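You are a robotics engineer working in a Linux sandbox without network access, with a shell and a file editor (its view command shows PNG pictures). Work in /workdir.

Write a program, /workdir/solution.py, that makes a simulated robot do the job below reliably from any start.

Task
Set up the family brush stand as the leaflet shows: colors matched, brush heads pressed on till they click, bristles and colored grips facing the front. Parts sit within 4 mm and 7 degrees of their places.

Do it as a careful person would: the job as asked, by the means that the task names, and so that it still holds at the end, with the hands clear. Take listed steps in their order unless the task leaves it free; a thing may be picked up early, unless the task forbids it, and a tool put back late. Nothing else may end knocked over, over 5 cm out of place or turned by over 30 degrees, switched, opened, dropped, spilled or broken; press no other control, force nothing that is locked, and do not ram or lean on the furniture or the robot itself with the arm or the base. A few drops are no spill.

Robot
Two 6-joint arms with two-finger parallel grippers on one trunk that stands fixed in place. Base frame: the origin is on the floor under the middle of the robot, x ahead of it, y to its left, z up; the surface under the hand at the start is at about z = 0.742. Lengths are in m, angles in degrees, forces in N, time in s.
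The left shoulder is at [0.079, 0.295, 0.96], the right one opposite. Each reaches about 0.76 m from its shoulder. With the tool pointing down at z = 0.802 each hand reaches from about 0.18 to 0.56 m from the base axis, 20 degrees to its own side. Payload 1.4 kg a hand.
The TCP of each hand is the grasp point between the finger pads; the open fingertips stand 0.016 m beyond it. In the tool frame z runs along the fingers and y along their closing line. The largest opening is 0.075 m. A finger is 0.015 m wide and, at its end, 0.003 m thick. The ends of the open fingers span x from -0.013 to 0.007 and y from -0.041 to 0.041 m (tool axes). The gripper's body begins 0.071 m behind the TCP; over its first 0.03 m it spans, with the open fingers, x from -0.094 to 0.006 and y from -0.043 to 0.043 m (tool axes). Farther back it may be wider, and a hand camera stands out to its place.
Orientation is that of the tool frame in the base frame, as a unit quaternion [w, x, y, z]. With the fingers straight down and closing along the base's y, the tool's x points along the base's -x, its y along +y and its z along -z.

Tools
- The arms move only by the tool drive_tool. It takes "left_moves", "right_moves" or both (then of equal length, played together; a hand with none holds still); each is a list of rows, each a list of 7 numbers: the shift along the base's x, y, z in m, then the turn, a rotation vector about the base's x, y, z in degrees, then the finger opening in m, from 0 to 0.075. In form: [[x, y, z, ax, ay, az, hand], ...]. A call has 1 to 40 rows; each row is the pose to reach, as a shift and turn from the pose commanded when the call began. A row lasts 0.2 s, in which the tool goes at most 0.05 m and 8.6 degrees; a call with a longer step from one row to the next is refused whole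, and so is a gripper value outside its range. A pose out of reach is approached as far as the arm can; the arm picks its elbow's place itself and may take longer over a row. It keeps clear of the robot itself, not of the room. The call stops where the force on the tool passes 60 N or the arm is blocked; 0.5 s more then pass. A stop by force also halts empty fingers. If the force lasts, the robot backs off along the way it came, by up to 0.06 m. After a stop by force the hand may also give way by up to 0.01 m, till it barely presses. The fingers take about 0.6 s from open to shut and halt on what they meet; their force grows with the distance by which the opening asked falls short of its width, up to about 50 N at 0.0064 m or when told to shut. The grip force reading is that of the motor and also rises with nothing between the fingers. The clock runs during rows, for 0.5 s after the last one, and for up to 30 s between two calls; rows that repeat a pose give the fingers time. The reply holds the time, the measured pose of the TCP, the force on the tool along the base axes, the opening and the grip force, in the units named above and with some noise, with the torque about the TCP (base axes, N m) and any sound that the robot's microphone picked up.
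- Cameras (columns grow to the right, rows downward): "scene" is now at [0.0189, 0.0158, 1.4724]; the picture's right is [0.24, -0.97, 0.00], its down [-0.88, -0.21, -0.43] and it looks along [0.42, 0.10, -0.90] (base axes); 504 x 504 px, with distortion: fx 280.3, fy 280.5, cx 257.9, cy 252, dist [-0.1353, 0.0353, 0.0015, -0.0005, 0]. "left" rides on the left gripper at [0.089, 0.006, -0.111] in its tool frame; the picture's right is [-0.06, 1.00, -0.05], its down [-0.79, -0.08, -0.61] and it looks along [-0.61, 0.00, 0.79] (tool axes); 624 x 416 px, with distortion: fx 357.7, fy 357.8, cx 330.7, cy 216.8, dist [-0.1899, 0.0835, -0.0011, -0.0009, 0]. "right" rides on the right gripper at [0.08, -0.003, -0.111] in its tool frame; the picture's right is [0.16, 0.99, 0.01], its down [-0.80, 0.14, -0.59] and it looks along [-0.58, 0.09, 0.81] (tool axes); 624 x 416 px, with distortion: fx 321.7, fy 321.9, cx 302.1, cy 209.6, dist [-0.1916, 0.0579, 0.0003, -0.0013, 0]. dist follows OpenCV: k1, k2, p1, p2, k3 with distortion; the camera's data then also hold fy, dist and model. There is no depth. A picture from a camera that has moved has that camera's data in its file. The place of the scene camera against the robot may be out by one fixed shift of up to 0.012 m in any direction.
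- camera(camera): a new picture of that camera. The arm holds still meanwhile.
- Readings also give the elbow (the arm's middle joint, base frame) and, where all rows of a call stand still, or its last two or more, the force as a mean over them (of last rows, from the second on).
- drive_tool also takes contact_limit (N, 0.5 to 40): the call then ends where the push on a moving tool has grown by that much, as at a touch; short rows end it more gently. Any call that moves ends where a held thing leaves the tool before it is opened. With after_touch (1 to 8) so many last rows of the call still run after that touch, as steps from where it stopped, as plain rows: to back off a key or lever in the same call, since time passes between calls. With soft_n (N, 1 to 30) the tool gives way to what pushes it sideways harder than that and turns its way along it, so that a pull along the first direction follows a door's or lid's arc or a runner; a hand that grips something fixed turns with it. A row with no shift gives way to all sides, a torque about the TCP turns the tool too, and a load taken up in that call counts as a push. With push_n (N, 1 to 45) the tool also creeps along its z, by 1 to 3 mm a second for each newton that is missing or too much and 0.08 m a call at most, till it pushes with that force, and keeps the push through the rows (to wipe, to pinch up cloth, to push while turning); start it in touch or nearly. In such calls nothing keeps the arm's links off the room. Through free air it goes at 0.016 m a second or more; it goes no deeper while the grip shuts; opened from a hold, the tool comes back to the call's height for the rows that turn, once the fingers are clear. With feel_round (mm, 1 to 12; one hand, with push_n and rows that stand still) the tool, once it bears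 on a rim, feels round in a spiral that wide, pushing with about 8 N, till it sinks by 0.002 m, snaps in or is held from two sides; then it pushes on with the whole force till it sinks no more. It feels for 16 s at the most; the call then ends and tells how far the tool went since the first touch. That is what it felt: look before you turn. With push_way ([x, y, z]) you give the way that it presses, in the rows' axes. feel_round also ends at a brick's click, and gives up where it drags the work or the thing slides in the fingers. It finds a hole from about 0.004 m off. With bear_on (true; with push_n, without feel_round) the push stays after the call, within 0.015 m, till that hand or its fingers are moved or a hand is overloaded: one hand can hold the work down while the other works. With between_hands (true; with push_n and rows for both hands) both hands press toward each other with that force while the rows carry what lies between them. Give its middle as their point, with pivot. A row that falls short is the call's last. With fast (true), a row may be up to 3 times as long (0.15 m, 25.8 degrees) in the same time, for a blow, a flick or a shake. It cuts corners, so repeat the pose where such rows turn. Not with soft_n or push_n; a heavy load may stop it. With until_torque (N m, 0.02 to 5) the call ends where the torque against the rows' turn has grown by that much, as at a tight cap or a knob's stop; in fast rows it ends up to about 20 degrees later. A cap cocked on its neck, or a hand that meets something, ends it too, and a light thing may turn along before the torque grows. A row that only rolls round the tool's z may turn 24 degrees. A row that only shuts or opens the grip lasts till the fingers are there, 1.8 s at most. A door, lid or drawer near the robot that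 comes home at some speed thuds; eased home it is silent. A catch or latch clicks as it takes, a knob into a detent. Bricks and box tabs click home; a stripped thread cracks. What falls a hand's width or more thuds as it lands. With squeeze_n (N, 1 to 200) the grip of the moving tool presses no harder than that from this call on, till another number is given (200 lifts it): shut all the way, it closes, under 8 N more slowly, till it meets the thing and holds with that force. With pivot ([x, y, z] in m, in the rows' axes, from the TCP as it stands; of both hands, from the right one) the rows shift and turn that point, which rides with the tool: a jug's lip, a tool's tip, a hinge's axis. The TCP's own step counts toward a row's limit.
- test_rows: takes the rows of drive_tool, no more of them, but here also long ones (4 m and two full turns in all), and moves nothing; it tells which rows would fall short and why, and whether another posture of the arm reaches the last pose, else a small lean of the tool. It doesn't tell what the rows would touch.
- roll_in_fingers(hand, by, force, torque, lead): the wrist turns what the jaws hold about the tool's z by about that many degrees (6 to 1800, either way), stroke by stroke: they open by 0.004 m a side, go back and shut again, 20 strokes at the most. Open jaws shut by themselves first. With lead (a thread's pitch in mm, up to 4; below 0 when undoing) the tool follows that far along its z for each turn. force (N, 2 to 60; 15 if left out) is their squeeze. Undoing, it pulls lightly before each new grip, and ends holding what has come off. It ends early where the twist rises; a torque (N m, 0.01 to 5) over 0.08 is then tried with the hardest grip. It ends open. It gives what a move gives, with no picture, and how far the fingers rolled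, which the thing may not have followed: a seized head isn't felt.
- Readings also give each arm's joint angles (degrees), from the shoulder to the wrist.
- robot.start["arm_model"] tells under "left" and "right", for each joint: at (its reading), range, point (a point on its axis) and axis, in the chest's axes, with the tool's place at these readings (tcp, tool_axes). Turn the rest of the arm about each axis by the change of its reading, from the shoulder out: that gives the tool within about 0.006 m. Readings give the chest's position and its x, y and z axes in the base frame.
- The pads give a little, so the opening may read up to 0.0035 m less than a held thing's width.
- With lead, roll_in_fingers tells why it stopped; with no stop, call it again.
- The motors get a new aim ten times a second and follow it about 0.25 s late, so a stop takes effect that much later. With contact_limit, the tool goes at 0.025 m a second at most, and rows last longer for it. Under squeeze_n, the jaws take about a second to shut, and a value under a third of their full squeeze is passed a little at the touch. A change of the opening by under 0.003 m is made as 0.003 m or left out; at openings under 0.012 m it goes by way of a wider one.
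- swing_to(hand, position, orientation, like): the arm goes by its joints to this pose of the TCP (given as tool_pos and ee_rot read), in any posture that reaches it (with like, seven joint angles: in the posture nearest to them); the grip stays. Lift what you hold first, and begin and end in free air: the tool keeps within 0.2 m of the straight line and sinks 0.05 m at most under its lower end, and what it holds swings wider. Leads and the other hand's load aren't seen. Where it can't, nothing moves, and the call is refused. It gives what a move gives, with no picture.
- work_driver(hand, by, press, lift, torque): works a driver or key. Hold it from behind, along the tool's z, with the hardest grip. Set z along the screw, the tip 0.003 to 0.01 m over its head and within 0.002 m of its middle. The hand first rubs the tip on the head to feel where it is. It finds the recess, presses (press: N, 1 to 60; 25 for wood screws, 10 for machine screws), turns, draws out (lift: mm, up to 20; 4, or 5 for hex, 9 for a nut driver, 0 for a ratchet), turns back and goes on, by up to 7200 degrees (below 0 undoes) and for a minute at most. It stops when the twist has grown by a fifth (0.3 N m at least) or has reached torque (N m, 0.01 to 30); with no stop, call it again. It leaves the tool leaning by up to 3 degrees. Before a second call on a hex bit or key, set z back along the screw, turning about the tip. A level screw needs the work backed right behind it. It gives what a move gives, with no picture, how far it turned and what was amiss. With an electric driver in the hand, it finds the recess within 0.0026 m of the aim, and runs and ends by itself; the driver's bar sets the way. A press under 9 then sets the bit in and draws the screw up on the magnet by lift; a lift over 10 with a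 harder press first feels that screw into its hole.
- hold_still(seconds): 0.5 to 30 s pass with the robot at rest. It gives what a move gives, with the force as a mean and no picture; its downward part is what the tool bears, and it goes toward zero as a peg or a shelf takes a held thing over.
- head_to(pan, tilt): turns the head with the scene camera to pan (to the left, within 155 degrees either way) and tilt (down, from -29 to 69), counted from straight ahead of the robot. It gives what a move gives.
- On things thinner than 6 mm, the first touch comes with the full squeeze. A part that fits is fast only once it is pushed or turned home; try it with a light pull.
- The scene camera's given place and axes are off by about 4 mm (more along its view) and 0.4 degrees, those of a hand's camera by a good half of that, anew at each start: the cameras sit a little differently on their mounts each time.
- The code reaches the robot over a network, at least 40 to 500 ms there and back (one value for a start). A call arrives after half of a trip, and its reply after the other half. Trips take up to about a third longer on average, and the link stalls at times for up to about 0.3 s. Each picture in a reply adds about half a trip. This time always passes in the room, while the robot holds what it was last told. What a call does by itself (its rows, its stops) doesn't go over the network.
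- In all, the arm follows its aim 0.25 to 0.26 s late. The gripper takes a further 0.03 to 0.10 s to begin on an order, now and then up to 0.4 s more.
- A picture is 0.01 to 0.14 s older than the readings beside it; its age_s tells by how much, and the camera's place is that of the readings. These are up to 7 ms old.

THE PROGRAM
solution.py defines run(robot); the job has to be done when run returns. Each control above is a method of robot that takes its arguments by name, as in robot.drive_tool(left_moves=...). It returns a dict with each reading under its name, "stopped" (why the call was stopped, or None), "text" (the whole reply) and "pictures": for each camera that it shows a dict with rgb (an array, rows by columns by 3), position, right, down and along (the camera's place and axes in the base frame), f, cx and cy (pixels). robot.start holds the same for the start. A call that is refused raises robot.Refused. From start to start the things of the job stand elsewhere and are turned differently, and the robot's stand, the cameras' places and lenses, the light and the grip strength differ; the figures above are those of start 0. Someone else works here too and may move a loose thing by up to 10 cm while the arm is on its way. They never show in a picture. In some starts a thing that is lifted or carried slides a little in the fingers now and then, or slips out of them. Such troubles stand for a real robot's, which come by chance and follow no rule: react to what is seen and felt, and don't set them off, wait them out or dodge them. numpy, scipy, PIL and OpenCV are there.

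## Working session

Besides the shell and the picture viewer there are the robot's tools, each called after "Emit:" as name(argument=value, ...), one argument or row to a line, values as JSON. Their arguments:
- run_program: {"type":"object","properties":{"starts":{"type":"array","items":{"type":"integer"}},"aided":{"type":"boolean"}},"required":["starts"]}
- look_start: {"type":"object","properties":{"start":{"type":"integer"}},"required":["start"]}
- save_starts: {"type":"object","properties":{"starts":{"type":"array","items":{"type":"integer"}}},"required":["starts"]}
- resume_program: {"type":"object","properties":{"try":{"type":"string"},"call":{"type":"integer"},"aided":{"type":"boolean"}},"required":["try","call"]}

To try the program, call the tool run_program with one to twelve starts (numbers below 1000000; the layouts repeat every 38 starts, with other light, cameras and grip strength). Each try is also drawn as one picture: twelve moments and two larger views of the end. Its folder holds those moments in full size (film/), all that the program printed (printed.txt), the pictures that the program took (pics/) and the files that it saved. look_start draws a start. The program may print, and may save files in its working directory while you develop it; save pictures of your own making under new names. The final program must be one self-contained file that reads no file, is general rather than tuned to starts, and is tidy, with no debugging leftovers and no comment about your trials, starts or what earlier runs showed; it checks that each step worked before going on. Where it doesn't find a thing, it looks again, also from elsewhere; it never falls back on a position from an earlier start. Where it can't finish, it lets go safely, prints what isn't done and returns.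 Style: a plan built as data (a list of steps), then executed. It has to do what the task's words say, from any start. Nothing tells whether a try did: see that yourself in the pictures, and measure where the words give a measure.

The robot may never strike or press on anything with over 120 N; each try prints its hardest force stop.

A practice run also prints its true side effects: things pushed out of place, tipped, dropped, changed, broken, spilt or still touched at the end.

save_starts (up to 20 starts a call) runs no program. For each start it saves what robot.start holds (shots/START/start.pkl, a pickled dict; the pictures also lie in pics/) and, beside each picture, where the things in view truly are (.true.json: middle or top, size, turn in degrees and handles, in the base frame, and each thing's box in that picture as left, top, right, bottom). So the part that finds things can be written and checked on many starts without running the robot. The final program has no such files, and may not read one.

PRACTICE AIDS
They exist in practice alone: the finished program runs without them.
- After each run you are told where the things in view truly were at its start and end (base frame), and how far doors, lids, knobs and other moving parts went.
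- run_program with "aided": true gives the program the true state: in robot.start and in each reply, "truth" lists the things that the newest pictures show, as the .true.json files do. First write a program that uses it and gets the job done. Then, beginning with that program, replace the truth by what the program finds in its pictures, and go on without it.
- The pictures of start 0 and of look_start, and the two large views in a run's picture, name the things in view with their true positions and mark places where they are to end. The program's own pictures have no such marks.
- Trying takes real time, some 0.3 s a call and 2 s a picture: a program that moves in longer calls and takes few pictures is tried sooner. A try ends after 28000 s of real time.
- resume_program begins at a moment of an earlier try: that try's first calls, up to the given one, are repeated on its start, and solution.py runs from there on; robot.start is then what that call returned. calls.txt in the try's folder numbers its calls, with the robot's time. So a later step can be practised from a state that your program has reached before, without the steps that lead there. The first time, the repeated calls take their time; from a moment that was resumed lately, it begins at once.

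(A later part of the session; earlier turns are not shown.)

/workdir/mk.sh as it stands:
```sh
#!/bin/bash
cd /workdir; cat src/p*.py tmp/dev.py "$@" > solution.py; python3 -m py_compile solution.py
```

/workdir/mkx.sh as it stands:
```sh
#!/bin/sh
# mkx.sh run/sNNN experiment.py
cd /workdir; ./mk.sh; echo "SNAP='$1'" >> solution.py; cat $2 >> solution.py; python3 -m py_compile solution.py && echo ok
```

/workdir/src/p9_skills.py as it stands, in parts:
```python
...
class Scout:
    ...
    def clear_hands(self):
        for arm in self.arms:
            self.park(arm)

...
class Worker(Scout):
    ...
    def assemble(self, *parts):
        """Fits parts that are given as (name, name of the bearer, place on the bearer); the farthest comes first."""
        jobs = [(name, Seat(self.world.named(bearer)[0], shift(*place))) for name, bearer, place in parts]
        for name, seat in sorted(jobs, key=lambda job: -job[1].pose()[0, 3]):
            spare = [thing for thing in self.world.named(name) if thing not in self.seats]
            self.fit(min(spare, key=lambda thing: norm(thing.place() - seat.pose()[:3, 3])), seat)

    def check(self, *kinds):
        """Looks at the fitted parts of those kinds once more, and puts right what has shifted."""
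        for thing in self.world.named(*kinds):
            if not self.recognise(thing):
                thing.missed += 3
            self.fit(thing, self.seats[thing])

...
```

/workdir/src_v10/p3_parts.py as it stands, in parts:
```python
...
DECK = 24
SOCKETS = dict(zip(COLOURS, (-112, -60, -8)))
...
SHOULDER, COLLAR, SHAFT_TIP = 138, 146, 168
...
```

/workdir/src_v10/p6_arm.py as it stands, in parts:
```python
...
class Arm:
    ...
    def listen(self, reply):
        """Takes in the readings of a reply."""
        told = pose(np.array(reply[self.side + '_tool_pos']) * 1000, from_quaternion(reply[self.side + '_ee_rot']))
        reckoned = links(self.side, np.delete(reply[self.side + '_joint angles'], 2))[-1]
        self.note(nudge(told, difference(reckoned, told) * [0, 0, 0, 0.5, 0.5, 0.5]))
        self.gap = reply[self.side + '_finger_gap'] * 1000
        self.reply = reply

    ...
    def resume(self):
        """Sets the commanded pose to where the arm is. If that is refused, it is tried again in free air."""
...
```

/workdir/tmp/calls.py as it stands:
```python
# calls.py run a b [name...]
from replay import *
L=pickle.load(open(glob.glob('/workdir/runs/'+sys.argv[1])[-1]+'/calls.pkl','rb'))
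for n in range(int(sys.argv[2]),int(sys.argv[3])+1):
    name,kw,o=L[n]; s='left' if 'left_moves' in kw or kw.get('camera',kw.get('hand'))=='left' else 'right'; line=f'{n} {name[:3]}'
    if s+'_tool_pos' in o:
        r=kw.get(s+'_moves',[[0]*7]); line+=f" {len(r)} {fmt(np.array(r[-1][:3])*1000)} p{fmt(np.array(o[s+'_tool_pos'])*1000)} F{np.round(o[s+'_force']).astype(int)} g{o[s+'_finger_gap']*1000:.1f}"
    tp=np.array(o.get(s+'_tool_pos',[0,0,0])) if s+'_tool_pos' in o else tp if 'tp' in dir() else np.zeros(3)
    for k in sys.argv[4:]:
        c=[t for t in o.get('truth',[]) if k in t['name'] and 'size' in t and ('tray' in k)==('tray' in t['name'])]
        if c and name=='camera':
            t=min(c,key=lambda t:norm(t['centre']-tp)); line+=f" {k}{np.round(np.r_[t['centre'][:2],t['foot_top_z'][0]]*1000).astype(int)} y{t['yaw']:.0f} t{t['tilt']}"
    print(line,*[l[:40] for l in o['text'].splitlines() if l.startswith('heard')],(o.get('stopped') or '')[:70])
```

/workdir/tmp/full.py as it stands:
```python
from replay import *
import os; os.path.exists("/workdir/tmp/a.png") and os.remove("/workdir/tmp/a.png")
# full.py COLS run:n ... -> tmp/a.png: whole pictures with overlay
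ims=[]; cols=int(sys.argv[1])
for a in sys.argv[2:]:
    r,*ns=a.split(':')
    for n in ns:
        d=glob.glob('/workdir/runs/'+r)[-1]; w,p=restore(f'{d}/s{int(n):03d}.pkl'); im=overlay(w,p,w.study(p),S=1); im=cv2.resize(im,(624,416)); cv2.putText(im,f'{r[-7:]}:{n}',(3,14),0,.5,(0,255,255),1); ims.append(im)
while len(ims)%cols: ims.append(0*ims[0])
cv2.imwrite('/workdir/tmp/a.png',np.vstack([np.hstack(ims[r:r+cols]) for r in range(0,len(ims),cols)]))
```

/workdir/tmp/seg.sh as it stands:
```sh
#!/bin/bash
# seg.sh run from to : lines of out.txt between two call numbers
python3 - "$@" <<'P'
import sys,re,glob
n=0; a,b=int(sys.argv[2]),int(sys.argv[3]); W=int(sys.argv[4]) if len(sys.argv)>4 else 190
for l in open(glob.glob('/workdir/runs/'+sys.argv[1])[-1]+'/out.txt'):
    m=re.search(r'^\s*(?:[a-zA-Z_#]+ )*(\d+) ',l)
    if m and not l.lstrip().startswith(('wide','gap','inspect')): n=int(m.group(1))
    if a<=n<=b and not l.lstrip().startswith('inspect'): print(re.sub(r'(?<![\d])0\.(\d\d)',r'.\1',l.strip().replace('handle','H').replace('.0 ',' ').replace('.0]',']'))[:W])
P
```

```bash
cd /workdir; cat > tmp/x1.py <<'EOF'
def experiment(robot):
    for a in K.arms: a.listen(robot.start); a.command=a.q.copy(); a.resume()
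    K.last_grasp=None
    K.assemble(*[(f'{c} handle', 'stand', (SOCKETS[c], 0, DECK)) for c in ('pink','blue')])
    K.check('handle','floss','saucer','cup'); K.clear_hands()
EOF
./mkx.sh 057_start111/s193 tmp/x1.py
```

```text
ok
```

Emit:
resume_program(
  try="057_start111",
  call=192,
  aided=true,
)

```text
start 111: the program ran to its end; ended at 772 s after 181 calls; force stops 0; side effects: none; picture: runs/058_start111/film.png
truly, at the start (base frame, m): family brush stand middle [0.568, 0.119, 0.755], turned 1.0 degrees; pink toothbrush handle middle [0.517, 0.412, 0.822], turned 7.0 degrees; pink ring middle [0.531, -0.261, 0.738], turned -136.0 degrees; blue toothbrush handle middle [0.51, 0.352, 0.822], turned -38.0 degrees; blue ring middle [0.493, -0.071, 0.742], turned -112.0 degrees; green toothbrush handle middle [0.525, 0.471, 0.822], turned -33.0 degrees; green ring middle [0.442, -0.259, 0.738], turned 141.0 degrees; floss box middle [0.394, 0.497, 0.761], turned 102.0 degrees; gray drip saucer middle [0.481, -0.17, 0.745], turned -102.0 degrees; yellow rinsing cup middle [0.432, 0.375, 0.778], turned 179.0 degrees; brush head middle [0.545, -0.093, 0.774], turned -116.0 degrees; brush head middle [0.554, -0.138, 0.778], turned -97.0 degrees; brush head middle [0.547, -0.198, 0.778], turned -97.0 degrees; handle tray middle [0.453, 0.42, 0.742], turned -97.0 degrees
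truly, at the end (base frame, m): family brush stand middle [0.568, 0.119, 0.755], turned 1.0 degrees; pink toothbrush handle middle [0.455, 0.117, 0.842], turned 0.0 degrees; pink ring middle [0.531, -0.261, 0.738], turned -136.0 degrees; blue toothbrush handle middle [0.507, 0.118, 0.842], turned 0.0 degrees; green toothbrush handle middle [0.56, 0.119, 0.842], turned 1.0 degrees; green ring middle [0.442, -0.259, 0.738], turned 141.0 degrees; floss box middle [0.607, 0.119, 0.781], turned 1.0 degrees; gray drip saucer middle [0.671, 0.121, 0.765], turned -63.0 degrees; yellow rinsing cup middle [0.671, 0.121, 0.802], turned 161.0 degrees; brush head middle [0.545, -0.093, 0.774], turned -116.0 degrees; brush head middle [0.554, -0.138, 0.778], turned -97.0 degrees; brush head middle [0.547, -0.198, 0.778], turned -97.0 degrees; handle tray middle [0.449, 0.419, 0.742], turned -98.0 degrees
```

```bash
cd /workdir; N=40 python3 tmp/ev.py '058_*' | cut -c1-1500; grep -E 'grasp|stand_on|insert|DONE|twist' runs/058_start111/out.txt | cut -c1-150; cat > tmp/x1.py <<'EOF'
def experiment(robot):
    for a in K.arms: a.listen(robot.start); a.command=a.q.copy(); a.resume()
    K.last_grasp=None
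    K.assemble(*[(f'{c} ring', f'{c} handle', (0, 0, SHOULDER)) for c in ('blue',)])
    K.clear_hands()
EOF
./mkx.sh 057_start108/s340 tmp/x1.py; for r in 112 113; do grep -B1 ' hook ' runs/057_start$r/out.txt | cut -c1-100; done; grep -B1 ' hook ' runs/056_start88/out.txt | cut -c1-100
```

```text
== 058_start111
TROUBLE 89 the blue handle may have turned turn_to_front, twist, twist, grasp, grasp, reach, reach, confirm | D:bh120 | MOVED handle 132-134 [-3. -1. -1.] | D:ph158 | D:ph162 | D:bh166 | D:gh173 | D:f175 | D:s177 | D:c180
 grasp 4 blue handle left pitch 90 z 41 q [10.0 56.3 70.2 45.0 82.4 -45.0] doubt 4.6
 stand_on 17 blue handle [380.0 169.0 756.4]
 grasp 37 blue handle left pitch 65 z 67 q [44.3 60.2 75.6 62.7 107.2 -42.5] doubt 5.3
 insert 49 blue handle ending 75,0
 twist 87 blue handle -75.1
 grasp 87 blue handle left pitch 55 z 69 q [33.3 35.5 106.9 0.9 132.9 42.6] doubt 5.3
TROUBLE 89 the blue handle may have turned ['work_on', 'turn_to_front', 'twist', 'twist', 'grasp', 'grasp', 'reach', 'reach', 'confirm']
 twist 92 blue handle -24.2
 grasp 92 blue handle left pitch 35 z 103 q [26.1 33.8 91.4 26.4 109.5 31.9] doubt 0.8
DONE 120 627s blue handle est[-0.5 -0.1 0.2 -0.0 0.0 -0.1] true[-1.0 0.0 0.0 -1.0] tilt 0,0
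 grasp 120 pink handle left pitch 35 z 103 q [-15.5 31.0 101.9 14.3 81.5 -12.5] doubt 0.4
 insert 134 pink handle ending 0,0
DONE 158 701s pink handle est[-0.3 0.3 0.1 -0.0 -0.1 -0.2] true[-1.0 -0.0 0.0 -1.0] tilt 0,0
DONE 162 710s pink handle est[-0.3 0.2 0.2 -0.0 -0.1 -0.8] true[-1.0 -0.0 0.0 -1.0] tilt 0,0
DONE 166 718s blue handle est[-0.7 0.2 0.2 -0.0 0.0 -0.7] true[-1.0 0.0 0.0 -1.0] tilt 0,0
DONE 173 745s green handle est[0.1 0.4 0.3 -0.0 0.0 0.2] true[-0.0 0.1 0.0 0.0] tilt 0,0
DONE 175 749s floss est[0.1 0.4 -0.1 -0.0 0.0 179.9] true[-1.0 -0.7 0.0 0.0] tilt 0,0
DONE 177 754s saucer est[-0.4 0.5 0.5 -0.0 -0.0 -58.1] true[-1.0 0.2 0.0 -64.0] tilt 0,0
DONE 180 766s cup est[-1.3 -0.1 -0.4 -0.8 -0.4 -103.2] true[0.0 0.0 0.3 -136.0] tilt 0,0
ok
DONE 510 862s blue ring est[0.1 0.1 -0.0 0.1 -0.2 165.5] true[0.0 0.0 0.0 154.0] tilt 0,0
 hook 510 pink ring right 40
DONE 496 914s blue ring est[0.0 0.0 0.0 0.0 -0.0 37.4] true[0.0 0.0 0.0 65.0] tilt 0,0
 hook 496 green ring right 50
DONE 283 494s green handle est[-0.6 0.2 -0.1 -0.0 -0.1 0.6] true[-1.0 0.4 0.0 1.0] tilt 0,0
 hook 283 pink ring right 40
```

Emit:
resume_program(
  try="057_start108",
  call=339,
  aided=true,
)

```text
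start 108: the program ran to its end; ended at 684 s after 61 calls; force stops 0; side effects: none; picture: runs/059_start108/film.png
truly, at the start (base frame, m): family brush stand middle [0.523, 0.107, 0.753], turned -108.0 degrees; pink toothbrush handle middle [0.478, 0.34, 0.82], turned -125.0 degrees; pink ring middle [0.424, -0.249, 0.74], turned 137.0 degrees; blue toothbrush handle middle [0.495, 0.398, 0.82], turned -56.0 degrees; blue ring middle [0.371, -0.242, 0.74], turned -73.0 degrees; green toothbrush handle middle [0.512, 0.455, 0.82], turned -144.0 degrees; green ring middle [0.487, -0.121, 0.74], turned -27.0 degrees; floss box middle [0.546, 0.544, 0.755], turned -3.0 degrees; gray drip saucer middle [0.456, -0.174, 0.744], turned 73.0 degrees; yellow rinsing cup middle [0.366, 0.404, 0.776], turned 137.0 degrees; brush head middle [0.538, -0.12, 0.777], turned -97.0 degrees; brush head middle [0.531, -0.179, 0.777], turned -97.0 degrees; brush head middle [0.513, -0.25, 0.773], turned -68.0 degrees; handle tray middle [0.432, 0.416, 0.74], turned -106.0 degrees; brush head tray middle [0.468, -0.172, 0.744], turned -97.0 degrees
truly, at the end (base frame, m): family brush stand middle [0.523, 0.107, 0.753], turned -108.0 degrees; pink toothbrush handle middle [0.556, 0.214, 0.84], turned -109.0 degrees; pink ring middle [0.556, 0.214, 0.898], turned 135.0 degrees; blue toothbrush handle middle [0.541, 0.164, 0.84], turned -108.0 degrees; blue ring middle [0.541, 0.164, 0.898], turned -47.0 degrees; green toothbrush handle middle [0.524, 0.115, 0.84], turned -108.0 degrees; green ring middle [0.487, -0.121, 0.74], turned -26.0 degrees; floss box middle [0.51, 0.07, 0.779], turned -108.0 degrees; gray drip saucer middle [0.49, 0.008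, 0.764], turned 106.0 degrees; yellow rinsing cup middle [0.489, 0.008, 0.8], turned 87.0 degrees; brush head middle [0.538, -0.12, 0.777], turned -96.0 degrees; brush head middle [0.532, -0.179, 0.777], turned -96.0 degrees; brush head middle [0.514, -0.25, 0.773], turned -68.0 degrees; handle tray middle [0.432, 0.416, 0.74], turned -106.0 degrees; brush head tray middle [0.468, -0.173, 0.744], turned -96.0 degrees
```

```bash
cd /workdir; ./mk.sh; find runs/056* -name 's[0-9]*.pkl' -delete; tail -3 solution.py | cut -c1-80
```

```text
        elif h is not None: t.holder=w.things[h]
    if k:
        k.seats={w.things[t]:Seat(w.things[b],o) for t,(b,o) in d['seats'].items
```

Emit:
run_program(
  starts=[117,118,119,120,121,122,123,124,125,126,150,151],
  aided=true,
)

```text
start 117: the program ran to its end; ended at 1517 s after 669 calls; force stops 0; side effects: none; picture: runs/060_start117/film.png
truly, at the start (base frame, m): family brush stand middle [0.538, -0.041, 0.752], turned 13.0 degrees; pink toothbrush handle middle [0.552, 0.27, 0.819], turned 0.0 degrees; blue toothbrush handle middle [0.544, 0.21, 0.819], turned -4.0 degrees; blue ring middle [0.454, -0.282, 0.739], turned -74.0 degrees; green toothbrush handle middle [0.536, 0.151, 0.819], turned -12.0 degrees; green ring middle [0.363, -0.445, 0.735], turned 25.0 degrees; floss box middle [0.427, 0.259, 0.758], turned 87.0 degrees; gray drip saucer middle [0.363, -0.366, 0.742], turned -54.0 degrees; yellow rinsing cup middle [0.452, 0.162, 0.775], turned -145.0 degrees; brush head middle [0.533, -0.264, 0.772], turned -96.0 degrees; brush head middle [0.496, -0.325, 0.772], turned -80.0 degrees; brush head middle [0.517, -0.392, 0.772], turned -93.0 degrees; handle tray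 middle [0.48, 0.219, 0.739], turned -98.0 degrees; brush head tray middle [0.447, -0.334, 0.743], turned -98.0 degrees
truly, at the end (base frame, m): family brush stand middle [0.538, -0.041, 0.752], turned 13.0 degrees; pink toothbrush handle middle [0.428, -0.067, 0.839], turned 12.0 degrees; blue toothbrush handle middle [0.478, -0.055, 0.839], turned 12.0 degrees; green toothbrush handle middle [0.53, -0.043, 0.839], turned 13.0 degrees; green ring middle [0.531, -0.043, 0.897], turned 164.0 degrees; floss box middle [0.577, -0.032, 0.778], turned -167.0 degrees; gray drip saucer middle [0.638, -0.018, 0.762], turned -4.0 degrees; yellow rinsing cup middle [0.64, -0.017, 0.799], turned -160.0 degrees; brush head middle [0.531, -0.045, 0.938], turned 12.0 degrees; brush head middle [0.479, -0.057, 0.938], turned 12.0 degrees; brush head middle [0.428, -0.069, 0.938], turned 11.0 degrees; brush head tray middle [0.448, -0.333, 0.743], turned -98.0 degrees; handle tray middle [0.478, 0.219, 0.739], turned -98.0 degrees

start 118: the program ran to its end; ended at 2077 s after 831 calls; force stops 0; side effects: none; picture: runs/060_start118/film.png
truly, at the start (base frame, m): family brush stand middle [0.559, 0.076, 0.758], turned 160.0 degrees; pink toothbrush handle middle [0.513, 0.289, 0.825], turned 33.0 degrees; pink ring middle [0.423, -0.296, 0.745], turned 20.0 degrees; blue toothbrush handle middle [0.529, 0.408, 0.825], turned 11.0 degrees; blue ring middle [0.511, -0.171, 0.745], turned 54.0 degrees; green toothbrush handle middle [0.521, 0.348, 0.825], turned -19.0 degrees; green ring middle [0.469, -0.29, 0.745], turned 88.0 degrees; floss box middle [0.549, 0.481, 0.76], turned -72.0 degrees; gray drip saucer middle [0.444, -0.237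, 0.749], turned -136.0 degrees; yellow rinsing cup middle [0.399, 0.324, 0.781], turned 9.0 degrees; brush head middle [0.534, -0.149, 0.778], turned -65.0 degrees; brush head middle [0.558, -0.236, 0.778], turned -87.0 degrees; brush head middle [0.576, -0.277, 0.782], turned -81.0 degrees; handle tray middle [0.457, 0.356, 0.745], turned -97.0 degrees; brush head tray middle [0.504, -0.228, 0.749], turned -81.0 degrees
truly, at the end (base frame, m): family brush stand middle [0.558, 0.075, 0.758], turned 159.0 degrees; pink toothbrush handle middle [0.663, 0.036, 0.845], turned 157.0 degrees; blue toothbrush handle middle [0.614, 0.054, 0.845], turned 162.0 degrees; blue ring middle [0.614, 0.054, 0.903], turned 76.0 degrees; green toothbrush handle middle [0.566, 0.073, 0.845], turned 159.0 degrees; green ring middle [0.565, 0.072, 0.903], turned 134.0 degrees; floss box middle [0.521, 0.09, 0.784], turned 160.0 degrees; gray drip saucer middle [0.46, 0.111, 0.769], turned -109.0 degrees; yellow rinsing cup middle [0.46, 0.111, 0.805], turned -22.0 degrees; brush head middle [0.664, 0.037, 0.944], turned 160.0 degrees; brush head middle [0.514, -0.234, 0.749], turned -115.0 degrees; brush head middle [0.579, -0.285, 0.782], turned -80.0 degrees; handle tray middle [0.456, 0.356, 0.745], turned -97.0 degrees; brush head tray middle [0.507, -0.237, 0.749], turned -81.0 degrees

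start 119: the program ran to its end; ended at 1465 s after 678 calls; force stops 0; side effects: none; picture: runs/060_start119/film.png
truly, at the start (base frame, m): family brush stand middle [0.409, 0.081, 0.763], turned 128.0 degrees; pink toothbrush handle middle [0.328, 0.445, 0.83], turned -156.0 degrees; pink ring middle [0.47, -0.307, 0.746], turned -94.0 degrees; blue toothbrush handle middle [0.36, 0.329, 0.83], turned -179.0 degrees; blue ring middle [0.383, -0.133, 0.75], turned 139.0 degrees; green toothbrush handle middle [0.344, 0.387, 0.83], turned 79.0 degrees; green ring middle [0.362, -0.202, 0.75], turned -52.0 degrees; gray drip saucer middle [0.321, -0.172, 0.754], turned -99.0 degrees; yellow rinsing cup middle [0.236, 0.34, 0.787], turned 173.0 degrees; brush head middle [0.432, -0.124, 0.787], turned -87.0 degrees; brush head middle [0.425, -0.211, 0.783], turned -68.0 degrees; brush head middle [0.44, -0.257, 0.783], turned -89.0 degrees; handle tray middle [0.281, 0.37, 0.75], turned -75.0 degrees; brush head tray middle [0.372, -0.186, 0.754], turned -87.0 degrees; toothbrush leaflet middle [0.696, 0.148, 0.875], turned -67.0 degrees
truly, at the end (base frame, m): family brush stand middle [0.409, 0.081, 0.763], turned 128.0 degrees; pink toothbrush handle middle [0.477, -0.006, 0.85], turned 128.0 degrees; blue toothbrush handle middle [0.446, 0.035, 0.85], turned 130.0 degrees; green toothbrush handle middle [0.413, 0.076, 0.85], turned 127.0 degrees; floss box middle [0.384, 0.112, 0.789], turned -52.0 degrees; gray drip saucer middle [0.345, 0.164, 0.774], turned -63.0 degrees; yellow rinsing cup middle [0.343, 0.165, 0.811], turned 175.0 degrees; brush head middle [0.478, -0.005, 0.949], turned 129.0 degrees; brush head middle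 [0.447, 0.035, 0.949], turned 126.0 degrees; brush head middle [0.415, 0.077, 0.949], turned 127.0 degrees; handle tray middle [0.28, 0.37, 0.75], turned -75.0 degrees; blue pajama top middle [0.479, 0.648, 0.772], its own corners (two of the hem, then the upper outer ends) [[0.503, 0.66, 0.754], [0.479, 0.666, 0.744], [0.409, 0.728, 0.744], [0.518, 0.552, 0.758]], the middle of its top edge [0.431, 0.623, 0.744], 22% lying open; brush head tray middle [0.37, -0.19, 0.754], turned -88.0 degrees

start 120: the program ran to its end; ended at 1409 s after 573 calls; force stops 0; side effects: none; picture: runs/060_start120/film.png
truly, at the start (base frame, m): family brush stand middle [0.438, 0.124, 0.761], turned -63.0 degrees; pink toothbrush handle middle [0.406, 0.415, 0.828], turned -91.0 degrees; pink ring middle [0.364, -0.11, 0.748], turned -67.0 degrees; blue toothbrush handle middle [0.398, 0.475, 0.828], turned 107.0 degrees; blue ring middle [0.381, -0.191, 0.748], turned 71.0 degrees; green toothbrush handle middle [0.415, 0.356, 0.828], turned 30.0 degrees; green ring middle [0.338, -0.248, 0.748], turned 91.0 degrees; floss box middle [0.257, 0.423, 0.767], turned 91.0 degrees; gray drip saucer middle [0.324, -0.148, 0.752], turned -31.0 degrees; yellow rinsing cup middle [0.293, 0.352, 0.784], turned -4.0 degrees; brush head middle [0.431, -0.107, 0.781], turned -75.0 degrees; brush head middle [0.423, -0.189, 0.785], turned -97.0 degrees; brush head middle [0.423, -0.233, 0.781], turned -98.0 degrees; handle tray middle [0.342, 0.406, 0.748], turned -82.0 degrees; brush head tray middle [0.36, -0.181, 0.752], turned -97.0 degrees
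truly, at the end (base frame, m): family brush stand middle [0.438, 0.123, 0.761], turned -63.0 degrees; pink toothbrush handle middle [0.386, 0.223, 0.848], turned -63.0 degrees; pink ring middle [0.385, 0.223, 0.906], turned 16.0 degrees; blue toothbrush handle middle [0.409, 0.177, 0.848], turned -61.0 degrees; blue ring middle [0.41, 0.177, 0.906], turned 85.0 degrees; green toothbrush handle middle [0.434, 0.131, 0.848], turned -63.0 degrees; green ring middle [0.434, 0.131, 0.906], turned 139.0 degrees; floss box middle [0.456, 0.087, 0.787], turned -63.0 degrees; gray drip saucer middle [0.485, 0.031, 0.772], turned -35.0 degrees; yellow rinsing cup middle [0.484, 0.031, 0.808], turned -93.0 degrees; brush head middle [0.432, 0.13, 0.947], turned -62.0 degrees; brush head middle [0.408, 0.176, 0.947], turned -62.0 degrees; brush head middle [0.384, 0.222, 0.947], turned -60.0 degrees; handle tray middle [0.341, 0.406, 0.748], turned -82.0 degrees; brush head tray middle [0.362, -0.192, 0.752], turned -100.0 degrees; blue pajama top middle [0.548, 0.652, 0.77], its own corners (two of the hem, then the upper outer ends) [[0.572, 0.662, 0.752], [0.549, 0.67, 0.742], [0.482, 0.736, 0.741], [0.58, 0.553, 0.756]], the middle of its top edge [0.498, 0.63, 0.742], 22% lying open

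start 121: the program ran to its end; ended at 1771 s after 771 calls; force stops 0; side effects: none; picture: runs/060_start121/film.png
truly, at the start (base frame, m): family brush stand middle [0.451, 0.06, 0.751], turned 174.0 degrees; pink toothbrush handle middle [0.432, 0.393, 0.818], turned -47.0 degrees; pink ring middle [0.249, -0.324, 0.734], turned -98.0 degrees; blue toothbrush handle middle [0.42, 0.334, 0.818], turned 86.0 degrees; blue ring middle [0.36, -0.157, 0.738], turned -4.0 degrees; green toothbrush handle middle [0.409, 0.275, 0.818], turned 165.0 degrees; green ring middle [0.353, -0.337, 0.734], turned -16.0 degrees; floss box middle [0.475, 0.475, 0.753], turned -174.0 degrees; gray drip saucer middle [0.312, -0.212, 0.742], turned 96.0 degrees; yellow rinsing cup middle [0.288, 0.317, 0.775], turned -37.0 degrees; brush head middle [0.409, -0.153, 0.775], turned -96.0 degrees; brush head middle [0.402, -0.213, 0.775], turned -96.0 degrees; brush head middle [0.396, -0.272, 0.775], turned -96.0 degrees; brush head tray middle [0.339, -0.206, 0.742], turned -96.0 degrees; handle tray middle [0.357, 0.346, 0.738], turned -101.0 degrees; toothbrush leaflet middle [0.732, 0.014, 0.863], turned -96.0 degrees
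truly, at the end (base frame, m): family brush stand middle [0.451, 0.06, 0.751], turned 174.0 degrees; pink toothbrush handle middle [0.564, 0.049, 0.838], turned 175.0 degrees; blue toothbrush handle middle [0.51, 0.055, 0.838], turned 174.0 degrees; green toothbrush handle middle [0.459, 0.059, 0.838], turned 172.0 degrees; floss box middle [0.411, 0.065, 0.777], turned 174.0 degrees; gray drip saucer middle [0.348, 0.071, 0.762], turned 125.0 degrees; yellow rinsing cup middle [0.348, 0.071, 0.799], turned -80.0 degrees; brush head middle [0.564, 0.05, 0.937], turned 176.0 degrees; brush head middle [0.511, 0.056, 0.937], turned 176.0 degrees; brush head middle [0.459, 0.061, 0.937], turned 173.0 degrees; handle tray middle [0.355, 0.346, 0.738], turned -101.0 degrees; brush head tray middle [0.352, -0.2, 0.742], turned -97.0 degrees

start 122: the program ran to its end; ended at 1321 s after 643 calls; force stops 0; side effects: none; picture: runs/060_start122/film.png
truly, at the start (base frame, m): family brush stand middle [0.526, 0.127, 0.766], turned -23.0 degrees; pink toothbrush handle middle [0.527, 0.368, 0.833], turned 63.0 degrees; pink ring middle [0.439, -0.304, 0.749], turned 3.0 degrees; blue toothbrush handle middle [0.526, 0.308, 0.833], turned -37.0 degrees; blue ring middle [0.446, -0.218, 0.753], turned 14.0 degrees; green toothbrush handle middle [0.527, 0.428, 0.833], turned 163.0 degrees; green ring middle [0.476, -0.092, 0.753], turned -37.0 degrees; floss box middle [0.382, 0.384, 0.772], turned 12.0 degrees; gray drip saucer middle [0.391, -0.18, 0.757], turned -103.0 degrees; yellow rinsing cup middle [0.409, 0.311, 0.789], turned 84.0 degrees; brush head middle [0.52, -0.101, 0.79], turned -86.0 degrees; brush head middle [0.525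, -0.16, 0.79], turned -134.0 degrees; brush head middle [0.528, -0.221, 0.79], turned -86.0 degrees; brush head tray middle [0.461, -0.165, 0.757], turned -86.0 degrees; handle tray middle [0.462, 0.369, 0.753], turned -91.0 degrees
truly, at the end (base frame, m): family brush stand middle [0.526, 0.127, 0.766], turned -23.0 degrees; pink toothbrush handle middle [0.422, 0.171, 0.853], turned -23.0 degrees; blue toothbrush handle middle [0.47, 0.151, 0.853], turned -25.0 degrees; green toothbrush handle middle [0.518, 0.13, 0.853], turned -22.0 degrees; green ring middle [0.518, 0.13, 0.911], turned 5.0 degrees; floss box middle [0.562, 0.111, 0.792], turned -23.0 degrees; gray drip saucer middle [0.621, 0.086, 0.777], turned -107.0 degrees; yellow rinsing cup middle [0.621, 0.086, 0.813], turned 59.0 degrees; brush head middle [0.517, 0.129, 0.952], turned -26.0 degrees; brush head middle [0.469, 0.149, 0.952], turned -25.0 degrees; brush head middle [0.422, 0.17, 0.952], turned -21.0 degrees; handle tray middle [0.461, 0.369, 0.753], turned -91.0 degrees; brush head tray middle [0.458, -0.17, 0.757], turned -87.0 degrees

start 123: the program ran to its end; ended at 1229 s after 647 calls; force stops 0; side effects: none; picture: runs/060_start123/film.png
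truly, at the start (base frame, m): family brush stand middle [0.478, 0.051, 0.77], turned -9.0 degrees; pink toothbrush handle middle [0.505, 0.259, 0.837], turned 162.0 degrees; pink ring middle [0.457, -0.344, 0.753], turned 143.0 degrees; blue toothbrush handle middle [0.505, 0.319, 0.837], turned 41.0 degrees; blue ring middle [0.431, -0.169, 0.757], turned 94.0 degrees; green toothbrush handle middle [0.505, 0.379, 0.837], turned -46.0 degrees; green ring middle [0.364, -0.26, 0.757], turned -159.0 degrees; floss box middle [0.418, 0.39, 0.776], turned -110.0 degrees; gray drip saucer middle [0.339, -0.213, 0.761], turned -173.0 degrees; yellow rinsing cup middle [0.415, 0.27, 0.793], turned 70.0 degrees; brush head middle [0.483, -0.155, 0.794], turned -96.0 degrees; brush head middle [0.477, -0.215, 0.794], turned -96.0 degrees; brush head middle [0.471, -0.275, 0.794], turned -46.0 degrees; handle tray middle [0.44, 0.319, 0.757], turned -90.0 degrees; brush head tray middle [0.413, -0.208, 0.761], turned -96.0 degrees
truly, at the end (base frame, m): family brush stand middle [0.478, 0.051, 0.77], turned -9.0 degrees; pink toothbrush handle middle [0.368, 0.068, 0.857], turned -8.0 degrees; pink ring middle [0.368, 0.068, 0.915], turned -178.0 degrees; blue toothbrush handle middle [0.419, 0.06, 0.857], turned -11.0 degrees; blue ring middle [0.419, 0.061, 0.915], turned 115.0 degrees; green toothbrush handle middle [0.469, 0.052, 0.857], turned -8.0 degrees; green ring middle [0.47, 0.053, 0.915], turned -138.0 degrees; floss box middle [0.517, 0.045, 0.796], turned 171.0 degrees; gray drip saucer middle [0.581, 0.034, 0.781], turned -178.0 degrees; yellow rinsing cup middle [0.582, 0.033, 0.817], turned 44.0 degrees; brush head middle [0.469, 0.051, 0.956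], turned -10.0 degrees; brush head middle [0.419, 0.059, 0.956], turned -12.0 degrees; brush head middle [0.368, 0.066, 0.956], turned -8.0 degrees; handle tray middle [0.438, 0.321, 0.757], turned -90.0 degrees; brush head tray middle [0.416, -0.209, 0.761], turned -96.0 degrees

start 124: the program ran to its end; ended at 1461 s after 769 calls; force stops 0; side effects: none; picture: runs/060_start124/film.png
truly, at the start (base frame, m): family brush stand middle [0.495, 0.03, 0.768], turned 167.0 degrees; pink toothbrush handle middle [0.475, 0.293, 0.835], turned 153.0 degrees; pink ring middle [0.433, -0.42, 0.751], turned -101.0 degrees; blue toothbrush handle middle [0.464, 0.234, 0.835], turned -65.0 degrees; blue ring middle [0.517, -0.228, 0.755], turned 28.0 degrees; green toothbrush handle middle [0.486, 0.352, 0.835], turned 77.0 degrees; green ring middle [0.482, -0.409, 0.751], turned 174.0 degrees; floss box middle [0.432, 0.345, 0.774], turned -154.0 degrees; gray drip saucer middle [0.412, -0.276, 0.758], turned 143.0 degrees; yellow rinsing cup middle [0.35, 0.279, 0.791], turned -149.0 degrees; brush head middle [0.574, -0.234, 0.788], turned -93.0 degrees; brush head middle [0.547, -0.296, 0.792], turned -142.0 degrees; brush head middle [0.562, -0.35, 0.788], turned -91.0 degrees; handle tray middle [0.411, 0.304, 0.755], turned -100.0 degrees; brush head tray middle [0.484, -0.288, 0.759], turned -99.0 degrees
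truly, at the end (base frame, m): family brush stand middle [0.495, 0.03, 0.768], turned 167.0 degrees; pink toothbrush handle middle [0.603, 0.005, 0.855], turned 166.0 degrees; blue toothbrush handle middle [0.553, 0.017, 0.855], turned 167.0 degrees; green toothbrush handle middle [0.501, 0.028, 0.855], turned 168.0 degrees; floss box middle [0.455, 0.04, 0.794], turned 167.0 degrees; gray drip saucer middle [0.393, 0.053, 0.778], turned 157.0 degrees; yellow rinsing cup middle [0.393, 0.053, 0.815], turned 176.0 degrees; brush head middle [0.604, 0.007, 0.954], turned 165.0 degrees; brush head middle [0.553, 0.019, 0.954], turned 166.0 degrees; brush head middle [0.502, 0.03, 0.954], turned 165.0 degrees; handle tray middle [0.41, 0.304, 0.755], turned -101.0 degrees; brush head tray middle [0.484, -0.288, 0.759], turned -99.0 degrees; blue pajama top middle [0.647, 0.54, 0.776], its own corners (two of the hem, then the upper outer ends) [[0.671, 0.551, 0.759], [0.648, 0.559, 0.748], [0.582, 0.625, 0.748], [0.678, 0.442, 0.762]], the middle of its top edge [0.596, 0.52, 0.748], 22% lying open

start 125: the program ran to its end; ended at 1419 s after 639 calls; force stops 0; side effects: none; picture: runs/060_start125/film.png
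truly, at the start (base frame, m): family brush stand middle [0.413, 0.082, 0.77], turned -71.0 degrees; pink toothbrush handle middle [0.383, 0.293, 0.837], turned 179.0 degrees; pink ring middle [0.285, -0.357, 0.753], turned 120.0 degrees; blue toothbrush handle middle [0.384, 0.353, 0.837], turned 111.0 degrees; blue ring middle [0.377, -0.302, 0.757], turned 40.0 degrees; green toothbrush handle middle [0.384, 0.413, 0.837], turned 113.0 degrees; green ring middle [0.378, -0.15, 0.757], turned 150.0 degrees; floss box middle [0.261, 0.395, 0.776], turned -125.0 degrees; gray drip saucer middle [0.307, -0.25, 0.76], turned -86.0 degrees; yellow rinsing cup middle [0.256, 0.318, 0.793], turned -117.0 degrees; brush head middle [0.421, -0.168, 0.794], turned -89.0 degrees; brush head middle [0.422, -0.227, 0.794], turned -89.0 degrees; brush head middle [0.444, -0.28, 0.79], turned -89.0 degrees; handle tray middle [0.319, 0.354, 0.757], turned -91.0 degrees; brush head tray middle [0.358, -0.229, 0.761], turned -89.0 degrees; toothbrush leaflet middle [0.711, 0.093, 0.881], turned -90.0 degrees
truly, at the end (base frame, m): family brush stand middle [0.413, 0.082, 0.77], turned -71.0 degrees; pink toothbrush handle middle [0.376, 0.188, 0.857], turned -67.0 degrees; pink ring middle [0.377, 0.189, 0.915], turned 130.0 degrees; blue toothbrush handle middle [0.393, 0.139, 0.857], turned -71.0 degrees; blue ring middle [0.393, 0.14, 0.915], turned 159.0 degrees; green toothbrush handle middle [0.41, 0.091, 0.857], turned -73.0 degrees; green ring middle [0.411, 0.091, 0.915], turned -166.0 degrees; floss box middle [0.426, 0.045, 0.796], turned 109.0 degrees; gray drip saucer middle [0.447, -0.016, 0.78], turned -36.0 degrees; yellow rinsing cup middle [0.445, -0.016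, 0.817], turned -136.0 degrees; brush head middle [0.409, 0.09, 0.956], turned -70.0 degrees; brush head middle [0.391, 0.139, 0.956], turned -70.0 degrees; brush head middle [0.375, 0.188, 0.956], turned -75.0 degrees; handle tray middle [0.319, 0.354, 0.757], turned -91.0 degrees; brush head tray middle [0.361, -0.228, 0.761], turned -89.0 degrees; blue pajama top middle [0.529, 0.599, 0.778], its own corners (two of the hem, then the upper outer ends) [[0.553, 0.609, 0.761], [0.53, 0.617, 0.75], [0.464, 0.683, 0.75], [0.562, 0.5, 0.764]], the middle of its top edge [0.479, 0.577, 0.75], 22% lying open

start 126: the program ran to its end; ended at 1979 s after 915 calls; force stops 0; side effects: none; picture: runs/060_start126/film.png
truly, at the start (base frame, m): family brush stand middle [0.544, 0.102, 0.765], turned 177.0 degrees; pink toothbrush handle middle [0.554, 0.375, 0.832], turned -139.0 degrees; pink ring middle [0.488, -0.094, 0.752], turned 14.0 degrees; blue toothbrush handle middle [0.543, 0.316, 0.832], turned 109.0 degrees; blue ring middle [0.463, -0.149, 0.752], turned 6.0 degrees; green toothbrush handle middle [0.565, 0.434, 0.832], turned -94.0 degrees; green ring middle [0.381, -0.129, 0.752], turned -20.0 degrees; floss box middle [0.434, 0.53, 0.767], turned 77.0 degrees; gray drip saucer middle [0.365, -0.191, 0.755], turned 116.0 degrees; yellow rinsing cup middle [0.453, 0.366, 0.788], turned -26.0 degrees; brush head middle [0.543, -0.149, 0.784], turned -132.0 degrees; brush head middle [0.51, -0.21, 0.784], turned -121.0 degrees; brush head middle [0.469, -0.273, 0.784], turned -148.0 degrees; handle tray middle [0.49, 0.387, 0.752], turned -101.0 degrees; brush head tray middle [0.448, -0.172, 0.756], turned -113.0 degrees
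truly, at the end (base frame, m): family brush stand middle [0.544, 0.102, 0.765], turned 177.0 degrees; pink toothbrush handle middle [0.655, 0.098, 0.852], turned 177.0 degrees; pink ring middle [0.655, 0.098, 0.91], turned 80.0 degrees; blue toothbrush handle middle [0.604, 0.099, 0.852], turned 176.0 degrees; blue ring middle [0.604, 0.099, 0.91], turned 35.0 degrees; green toothbrush handle middle [0.552, 0.103, 0.852], turned 178.0 degrees; green ring middle [0.552, 0.102, 0.909], turned 0.0 degrees; floss box middle [0.504, 0.104, 0.791], turned -3.0 degrees; gray drip saucer middle [0.44, 0.108, 0.775], turned 146.0 degrees; yellow rinsing cup middle [0.44, 0.108, 0.812], turned -62.0 degrees; brush head middle [0.655, 0.099, 0.95], turned 177.0 degrees; brush head middle [0.604, 0.101, 0.95], turned 177.0 degrees; brush head middle [0.552, 0.104, 0.95], turned 178.0 degrees; handle tray middle [0.49, 0.387, 0.752], turned -101.0 degrees; brush head tray middle [0.447, -0.175, 0.756], turned -113.0 degrees

start 150: the program ran to its end; ended at 1516 s after 748 calls; force stops 0; side effects: none; picture: runs/060_start150/film.png
truly, at the start (base frame, m): family brush stand middle [0.55, 0.025, 0.766], turned 57.0 degrees; pink toothbrush handle middle [0.496, 0.296, 0.833], turned -103.0 degrees; pink ring middle [0.382, -0.309, 0.753], turned 137.0 degrees; blue toothbrush handle middle [0.497, 0.236, 0.833], turned 153.0 degrees; blue ring middle [0.431, -0.329, 0.753], turned -103.0 degrees; green toothbrush handle middle [0.494, 0.356, 0.833], turned 172.0 degrees; green ring middle [0.495, -0.209, 0.753], turned -21.0 degrees; floss box middle [0.455, 0.434, 0.768], turned 158.0 degrees; gray drip saucer middle [0.431, -0.26, 0.756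], turned -84.0 degrees; yellow rinsing cup middle [0.373, 0.257, 0.789], turned -42.0 degrees; brush head middle [0.557, -0.206, 0.79], turned -100.0 degrees; brush head middle [0.546, -0.265, 0.79], turned -100.0 degrees; brush head middle [0.537, -0.309, 0.786], turned -97.0 degrees; handle tray middle [0.431, 0.295, 0.753], turned -89.0 degrees; brush head tray middle [0.483, -0.253, 0.757], turned -100.0 degrees
truly, at the end (base frame, m): family brush stand middle [0.55, 0.025, 0.766], turned 57.0 degrees; pink toothbrush handle middle [0.488, -0.069, 0.853], turned 58.0 degrees; blue toothbrush handle middle [0.517, -0.025, 0.853], turned 54.0 degrees; blue ring middle [0.517, -0.025, 0.911], turned -157.0 degrees; green toothbrush handle middle [0.545, 0.018, 0.853], turned 56.0 degrees; green ring middle [0.545, 0.018, 0.911], turned -8.0 degrees; floss box middle [0.572, 0.059, 0.792], turned 57.0 degrees; gray drip saucer middle [0.606, 0.112, 0.776], turned -99.0 degrees; yellow rinsing cup middle [0.605, 0.112, 0.813], turned -56.0 degrees; brush head middle [0.546, 0.017, 0.952], turned 57.0 degrees; brush head middle [0.518, -0.026, 0.952], turned 59.0 degrees; brush head middle [0.489, -0.07, 0.951], turned 57.0 degrees; handle tray middle [0.429, 0.295, 0.753], turned -89.0 degrees; brush head tray middle [0.486, -0.252, 0.757], turned -100.0 degrees

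start 151: the program ran to its end; ended at 1687 s after 874 calls; force stops 0; side effects: none; picture: runs/060_start151/film.png
truly, at the start (base frame, m): family brush stand middle [0.557, -0.058, 0.759], turned -97.0 degrees; pink toothbrush handle middle [0.592, 0.316, 0.826], turned 87.0 degrees; pink ring middle [0.455, -0.278, 0.746], turned -94.0 degrees; blue toothbrush handle middle [0.607, 0.258, 0.826], turned 50.0 degrees; blue ring middle [0.45, -0.336, 0.746], turned -65.0 degrees; green toothbrush handle middle [0.621, 0.199, 0.826], turned -28.0 degrees; green ring middle [0.544, -0.436, 0.746], turned 79.0 degrees; floss box middle [0.495, 0.268, 0.765], turned 149.0 degrees; gray drip saucer middle [0.396, -0.33, 0.749], turned -115.0 degrees; yellow rinsing cup middle [0.526, 0.192, 0.782], turned 137.0 degrees; brush head middle [0.515, -0.29, 0.782], turned -66.0 degrees; brush head middle [0.515, -0.351, 0.782], turned -58.0 degrees; brush head middle [0.515, -0.41, 0.782], turned -90.0 degrees; brush head tray middle [0.452, -0.35, 0.75], turned -90.0 degrees; handle tray middle [0.544, 0.242, 0.746], turned -76.0 degrees
truly, at the end (base frame, m): family brush stand middle [0.556, -0.058, 0.759], turned -97.0 degrees; pink toothbrush handle middle [0.57, 0.052, 0.846], turned -97.0 degrees; pink ring middle [0.57, 0.053, 0.904], turned -126.0 degrees; blue toothbrush handle middle [0.564, 0.0, 0.846], turned -99.0 degrees; blue ring middle [0.563, 0.0, 0.904], turned -28.0 degrees; green toothbrush handle middle [0.557, -0.05, 0.846], turned -97.0 degrees; green ring middle [0.557, -0.05, 0.903], turned 39.0 degrees; floss box middle [0.552, -0.098, 0.785], turned 83.0 degrees; gray drip saucer middle [0.543, -0.162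, 0.769], turned -64.0 degrees; yellow rinsing cup middle [0.543, -0.162, 0.806], turned 113.0 degrees; brush head middle [0.568, 0.053, 0.945], turned -95.0 degrees; brush head middle [0.562, 0.0, 0.945], turned -98.0 degrees; brush head middle [0.555, -0.05, 0.944], turned -98.0 degrees; brush head tray middle [0.453, -0.35, 0.75], turned -90.0 degrees; handle tray middle [0.541, 0.243, 0.746], turned -76.0 degrees
```

```bash
cd /workdir; python3 tmp/judge.py '060*' | cut -c1-300; N=40 python3 tmp/ev.py '060_*' | sed 's/D:[a-z]*[0-9]* | //g; s/## [0-9]* heard: snap | //g' | cut -c1-1500
```

```text
060_start117 OK [1.8 2. ] snaps 3
060_start118 FAIL [1.6 3. ] snaps 1 Stopped because neither hand can bring the head to its place. Not done: heads pressed on, bristles to the front; everything still in place; each head has clicked, in line with its grip; hands clear
060_start119 OK [3. 2.] snaps 3
060_start120 OK [2.2 3. ] snaps 3
060_start121 OK [1.8 2. ] snaps 3
060_start122 OK [1.2 3. ] snaps 3
060_start123 OK [2.2 3. ] snaps 3
060_start124 OK [1.8 2. ] snaps 3
060_start125 OK [1.9 4. ] snaps 3
060_start126 OK [2. 1.] snaps 3
060_start150 OK [1.7 3. ] snaps 3
060_start151 OK [1.7 2. ] snaps 3
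== 060_start117
D:c668
== 060_start118
MOVED head 383-387 [ 0. -6.  0.] | TROUBLE 392 the head is not where it was grasp, grasp, reach, reach, confirm | MOVED head 520-528 [ 3. -1.  0.] | BLOCKED 577 green ring 6.5 for 0 | TROUBLE 743 the place is out of reach insert, insert, hover, travel, go, trace | ## stopped 805 stopped in row 16 (left hand): the arm was blocked; the commanded pose is now the measured one | TROUBLE 814 neither hand can bring the head to its place plan_carry | TROUBLE 816 neither hand can bring the head to its place plan_carry | TROUBLE 818 neither hand can bring the head to its place plan_carry | TROUBLE 820 neither hand can bring the head to its place plan_carry | TROUBLE 822 neither hand can bring the head to its place plan_carry | TROUBLE 824 neither hand can bring the head to its place plan_carry | TROUBLE 826 neither hand can bring the head to its place plan_carry | TROUBLE 828 neither hand can bring the head to its place plan_carry | TROUBLE 830 neither hand can bring the head to its place plan_carry | Stopped because neither hand can bring the head to its place. Not done: heads pressed on, bristles to the fron
== 060_start119
MOVED head 368-376 [-1. -3.  0.] | D:c677
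== 060_start120
TROUBLE 173 the blue handle may have turned grasp, grasp, reach, reach, confirm | MOVED head 271-279 [-2. -3. -1.] | BLOCKED 293 green ring 6.9 for 0 | MOVED head 307-315 [ 1. -4.  0.] | MOVED head 337-345 [ 4. -2. -1.] | D:c572
== 060_start121
BLOCKED 214 blue handle 16.5 for 10 | BLOCKED 242 blue handle 16.0 for 10 | TROUBLE 359 the blue ring is not where it was grasp, grasp, reach, reach, confirm | BLOCKED 490 green ring 6.2 for 0 | MOVED head 545-549 [12.  5. -2.] | D:c770
== 060_start122
TROUBLE 191 the green handle may have turned turn_to_front, twist, twist, grasp, grasp, reach, reach, confirm | MOVED head 345-353 [ 0. -3.  0.] | MOVED head 511-516 [-3. -2. -1.] | D:c642
== 060_start123
MOVED head 571-573 [ 3. -1.  0.] | D:c646
== 060_start124
D:c768
== 060_start125
BLOCKED 386 pink ring 6.0 for 0 | MOVED head 481-483 [3. 1. 0.] | D:c638
== 060_start126
BLOCKED 460 green ring 6.1 for 0 | MOVED head 546-554 [-1. -3.  0.] | BLOCKED 632 head 2.7 for -0.5 | TROUBLE 644 the head may have turned grasp, grasp, reach, reach, confirm | ## stopped 700 stopped in row 19 (left hand): the arm was blocked; the commanded pose is now the measured one | TROUBLE 702 the head does not click press | ## stopped 736 stopped in row 18 (left hand): the arm was blocked; the commanded pose is now the measured one | TROUBLE 738 the head does not click press | ## stopped 775 stopped in row 12 (right hand): the arm was blocked; the commanded pose is now the measured one | D:c914
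== 060_start150
BLOCKED 399 green ring 6.2 for 0 | MOVED head 459-463 [4. 1. 0.] | BLOCKED 475 pink ring 6.0 for 0 | D:c747
== 060_start151
MOVED handle 380-382 [-3.  1.  0.] | BLOCKED 596 green ring 6.4 for 0 | D:c873
```

```bash
cd /workdir; tmp/seg.sh '060_*t118' 372 400 220 | head -40; tmp/seg.sh '060_*t118' 806 818 220 | head; python3 tmp/calls.py '060_*t118' 380 390 'blue ring' | cut -c1-160; python3 tmp/full.py 2 060_start118:383 060_start118:387 060_start118:814 060_start118:818
```

```text
373 r pinkring(75,.64,.97,2) [-5.4 -0.6 6.6 0]
gap 17.5 in hand [-0.5 1.2 1.1 -0.4 0.2 0.2]
375 r pinkring(76,.86,1.11,2) [-5 -0.5 6.3 0]
stand_on 375 pink ring [485 -230 747.6]
377 r pinkring(76,.75,1.01,0) [-5.1 -0.2 6.2 0]
379 r pinkring(75,.71,.92,0) [-5 -0.2 6.4 0]
381 r pinkring(75,.72,.89,0) [-5.3 -0.7 6.4 0]
383 r pinkring(60,.67,.72,1) [-5 -0.4 6.7 0]
wide blue ring .84,3->2.45 [-4.5 -0.6 0.3 -0.1 0.4 -0.3]
wide green ring .71,0->2.08 [-4.5 -0.2 -0.3 -0 -0.5 0.4]
387 r pinkring(75,.75,1.43,28) head!(100,.14,-.04,2) head!(118,.17,-.05,0) [-5.7 2 6.5 0]
grasp 387 pink ring left pitch 50 z 15 q [52.2 76.4 44 4.7 90.2 -2.2] doubt 8.2
391 l pinkring(92,.53,.63,0) head!(68,.07,-.07,1) head!(159,.07,-.01,0) [-4.3 2.5 6.5 0]
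TROUBLE 392 the head is not where it was ['work_on', 'advance', 'grasp', 'grasp', 'reach', 'reach', 'confirm']
wide head 2.11,38->2.45 [-4 0.6 1.5 -0.2 -0.8 0.3]
396 r head!(117,.10,-.05,1) head!(118,.23,.09,5) [40.2 -4.3 35.7 28.6]
398 r head!(81,.17,.22,29) head!(100,.18,-.10,2) [40.3 -4.3 35.7 28.6]
400 r head!(115,.35,.62,18) head!(128,.15,-.06,3) [40.2 -4.3 35.7 28.6]
wide pink ring 1.76,10->2.05 [-2.2 -0.6 -0.8 0 -0 0]
807 l pinkH(63,.83,1.20,3) head(91,.93,.74,2) [-6.8 3.8 6.2 -0.1] [-5.2 3.8 6.2 0.1] est[-0.3 0.4 0.3 -0.3 0 -0.1] true[1.5 0.6 0 3] tilt 2,0
811 l pinkH(50,.70,1.26,1) head(139,.83,.72,3) [-7.4 5 6.7 0.1] [-5.7 3.5 6.2 -0.4] est[-0.4 0.6 0.8 -0.7 -1.4 0.1] true[0.5 -0.4 0 3] tilt 1,0
DONE 811 1776s head est[0 0.1 0 -0 -0 0.2] true[0.5 -0.4 0 3] tilt 1,0
814 l head(101,.88,1.57,2) [-5.5 3.4 7.1 -1.4]
TROUBLE 814 neither hand can bring the head to its place ['work_on', 'advance', 'plan_carry']
816 l head(115,.85,1.46,1) [-5.7 3.6 7.2 -1.8]
TROUBLE 816 neither hand can bring the head to its place ['work_on', 'advance', 'plan_carry']
818 l head(102,.87,1.59,1) [-6 3.9 7.4 1.7]
TROUBLE 818 neither hand can bring the head to its place ['work_on', 'advance', 'plan_carry']
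380 dri 3 [7.6 -0.0 10.3] p[491.1 -227.0 760.2] F[-1  0  0] g17.5 
381 cam blue ring[ 511 -171  741] y54 t0 
382 dri 4 [-4.5 -2.0 -15.8] p[493.2 -227.7 757.8] F[-1  0  1] g17.5 
383 cam blue ring[ 511 -171  741] y54 t0 
384 dri 1 [7.6 1.2 13.5] p[493.6 -227.3 758.4] F[0 1 0] g17.5 
385 dri 2 [0.0 0.0 0.0] p[493.9 -226.2 758.8] F[0 1 2] g34.3 
386 dri 10 [-15.2 0.9 44.0] p[483.9 -226.5 796.6] F[ 2  0 -1] g34.6 
387 cam blue ring[ 511 -177  741] y54 t0 
388 dri 16 [-198.2 -211.5 214.5] p[288.0 -441.2 1021.8] F[1 1 0] g34.6 
389 dri 2 [0.0 0.0 0.0] p[294.5 450.2 1027.1] F[1 0 1] g35.5 
390 dri 35 [173.4 -676.0 -228.5] p[464.1 -219.4 800.8] F[-2  2  0] g35.5 
```

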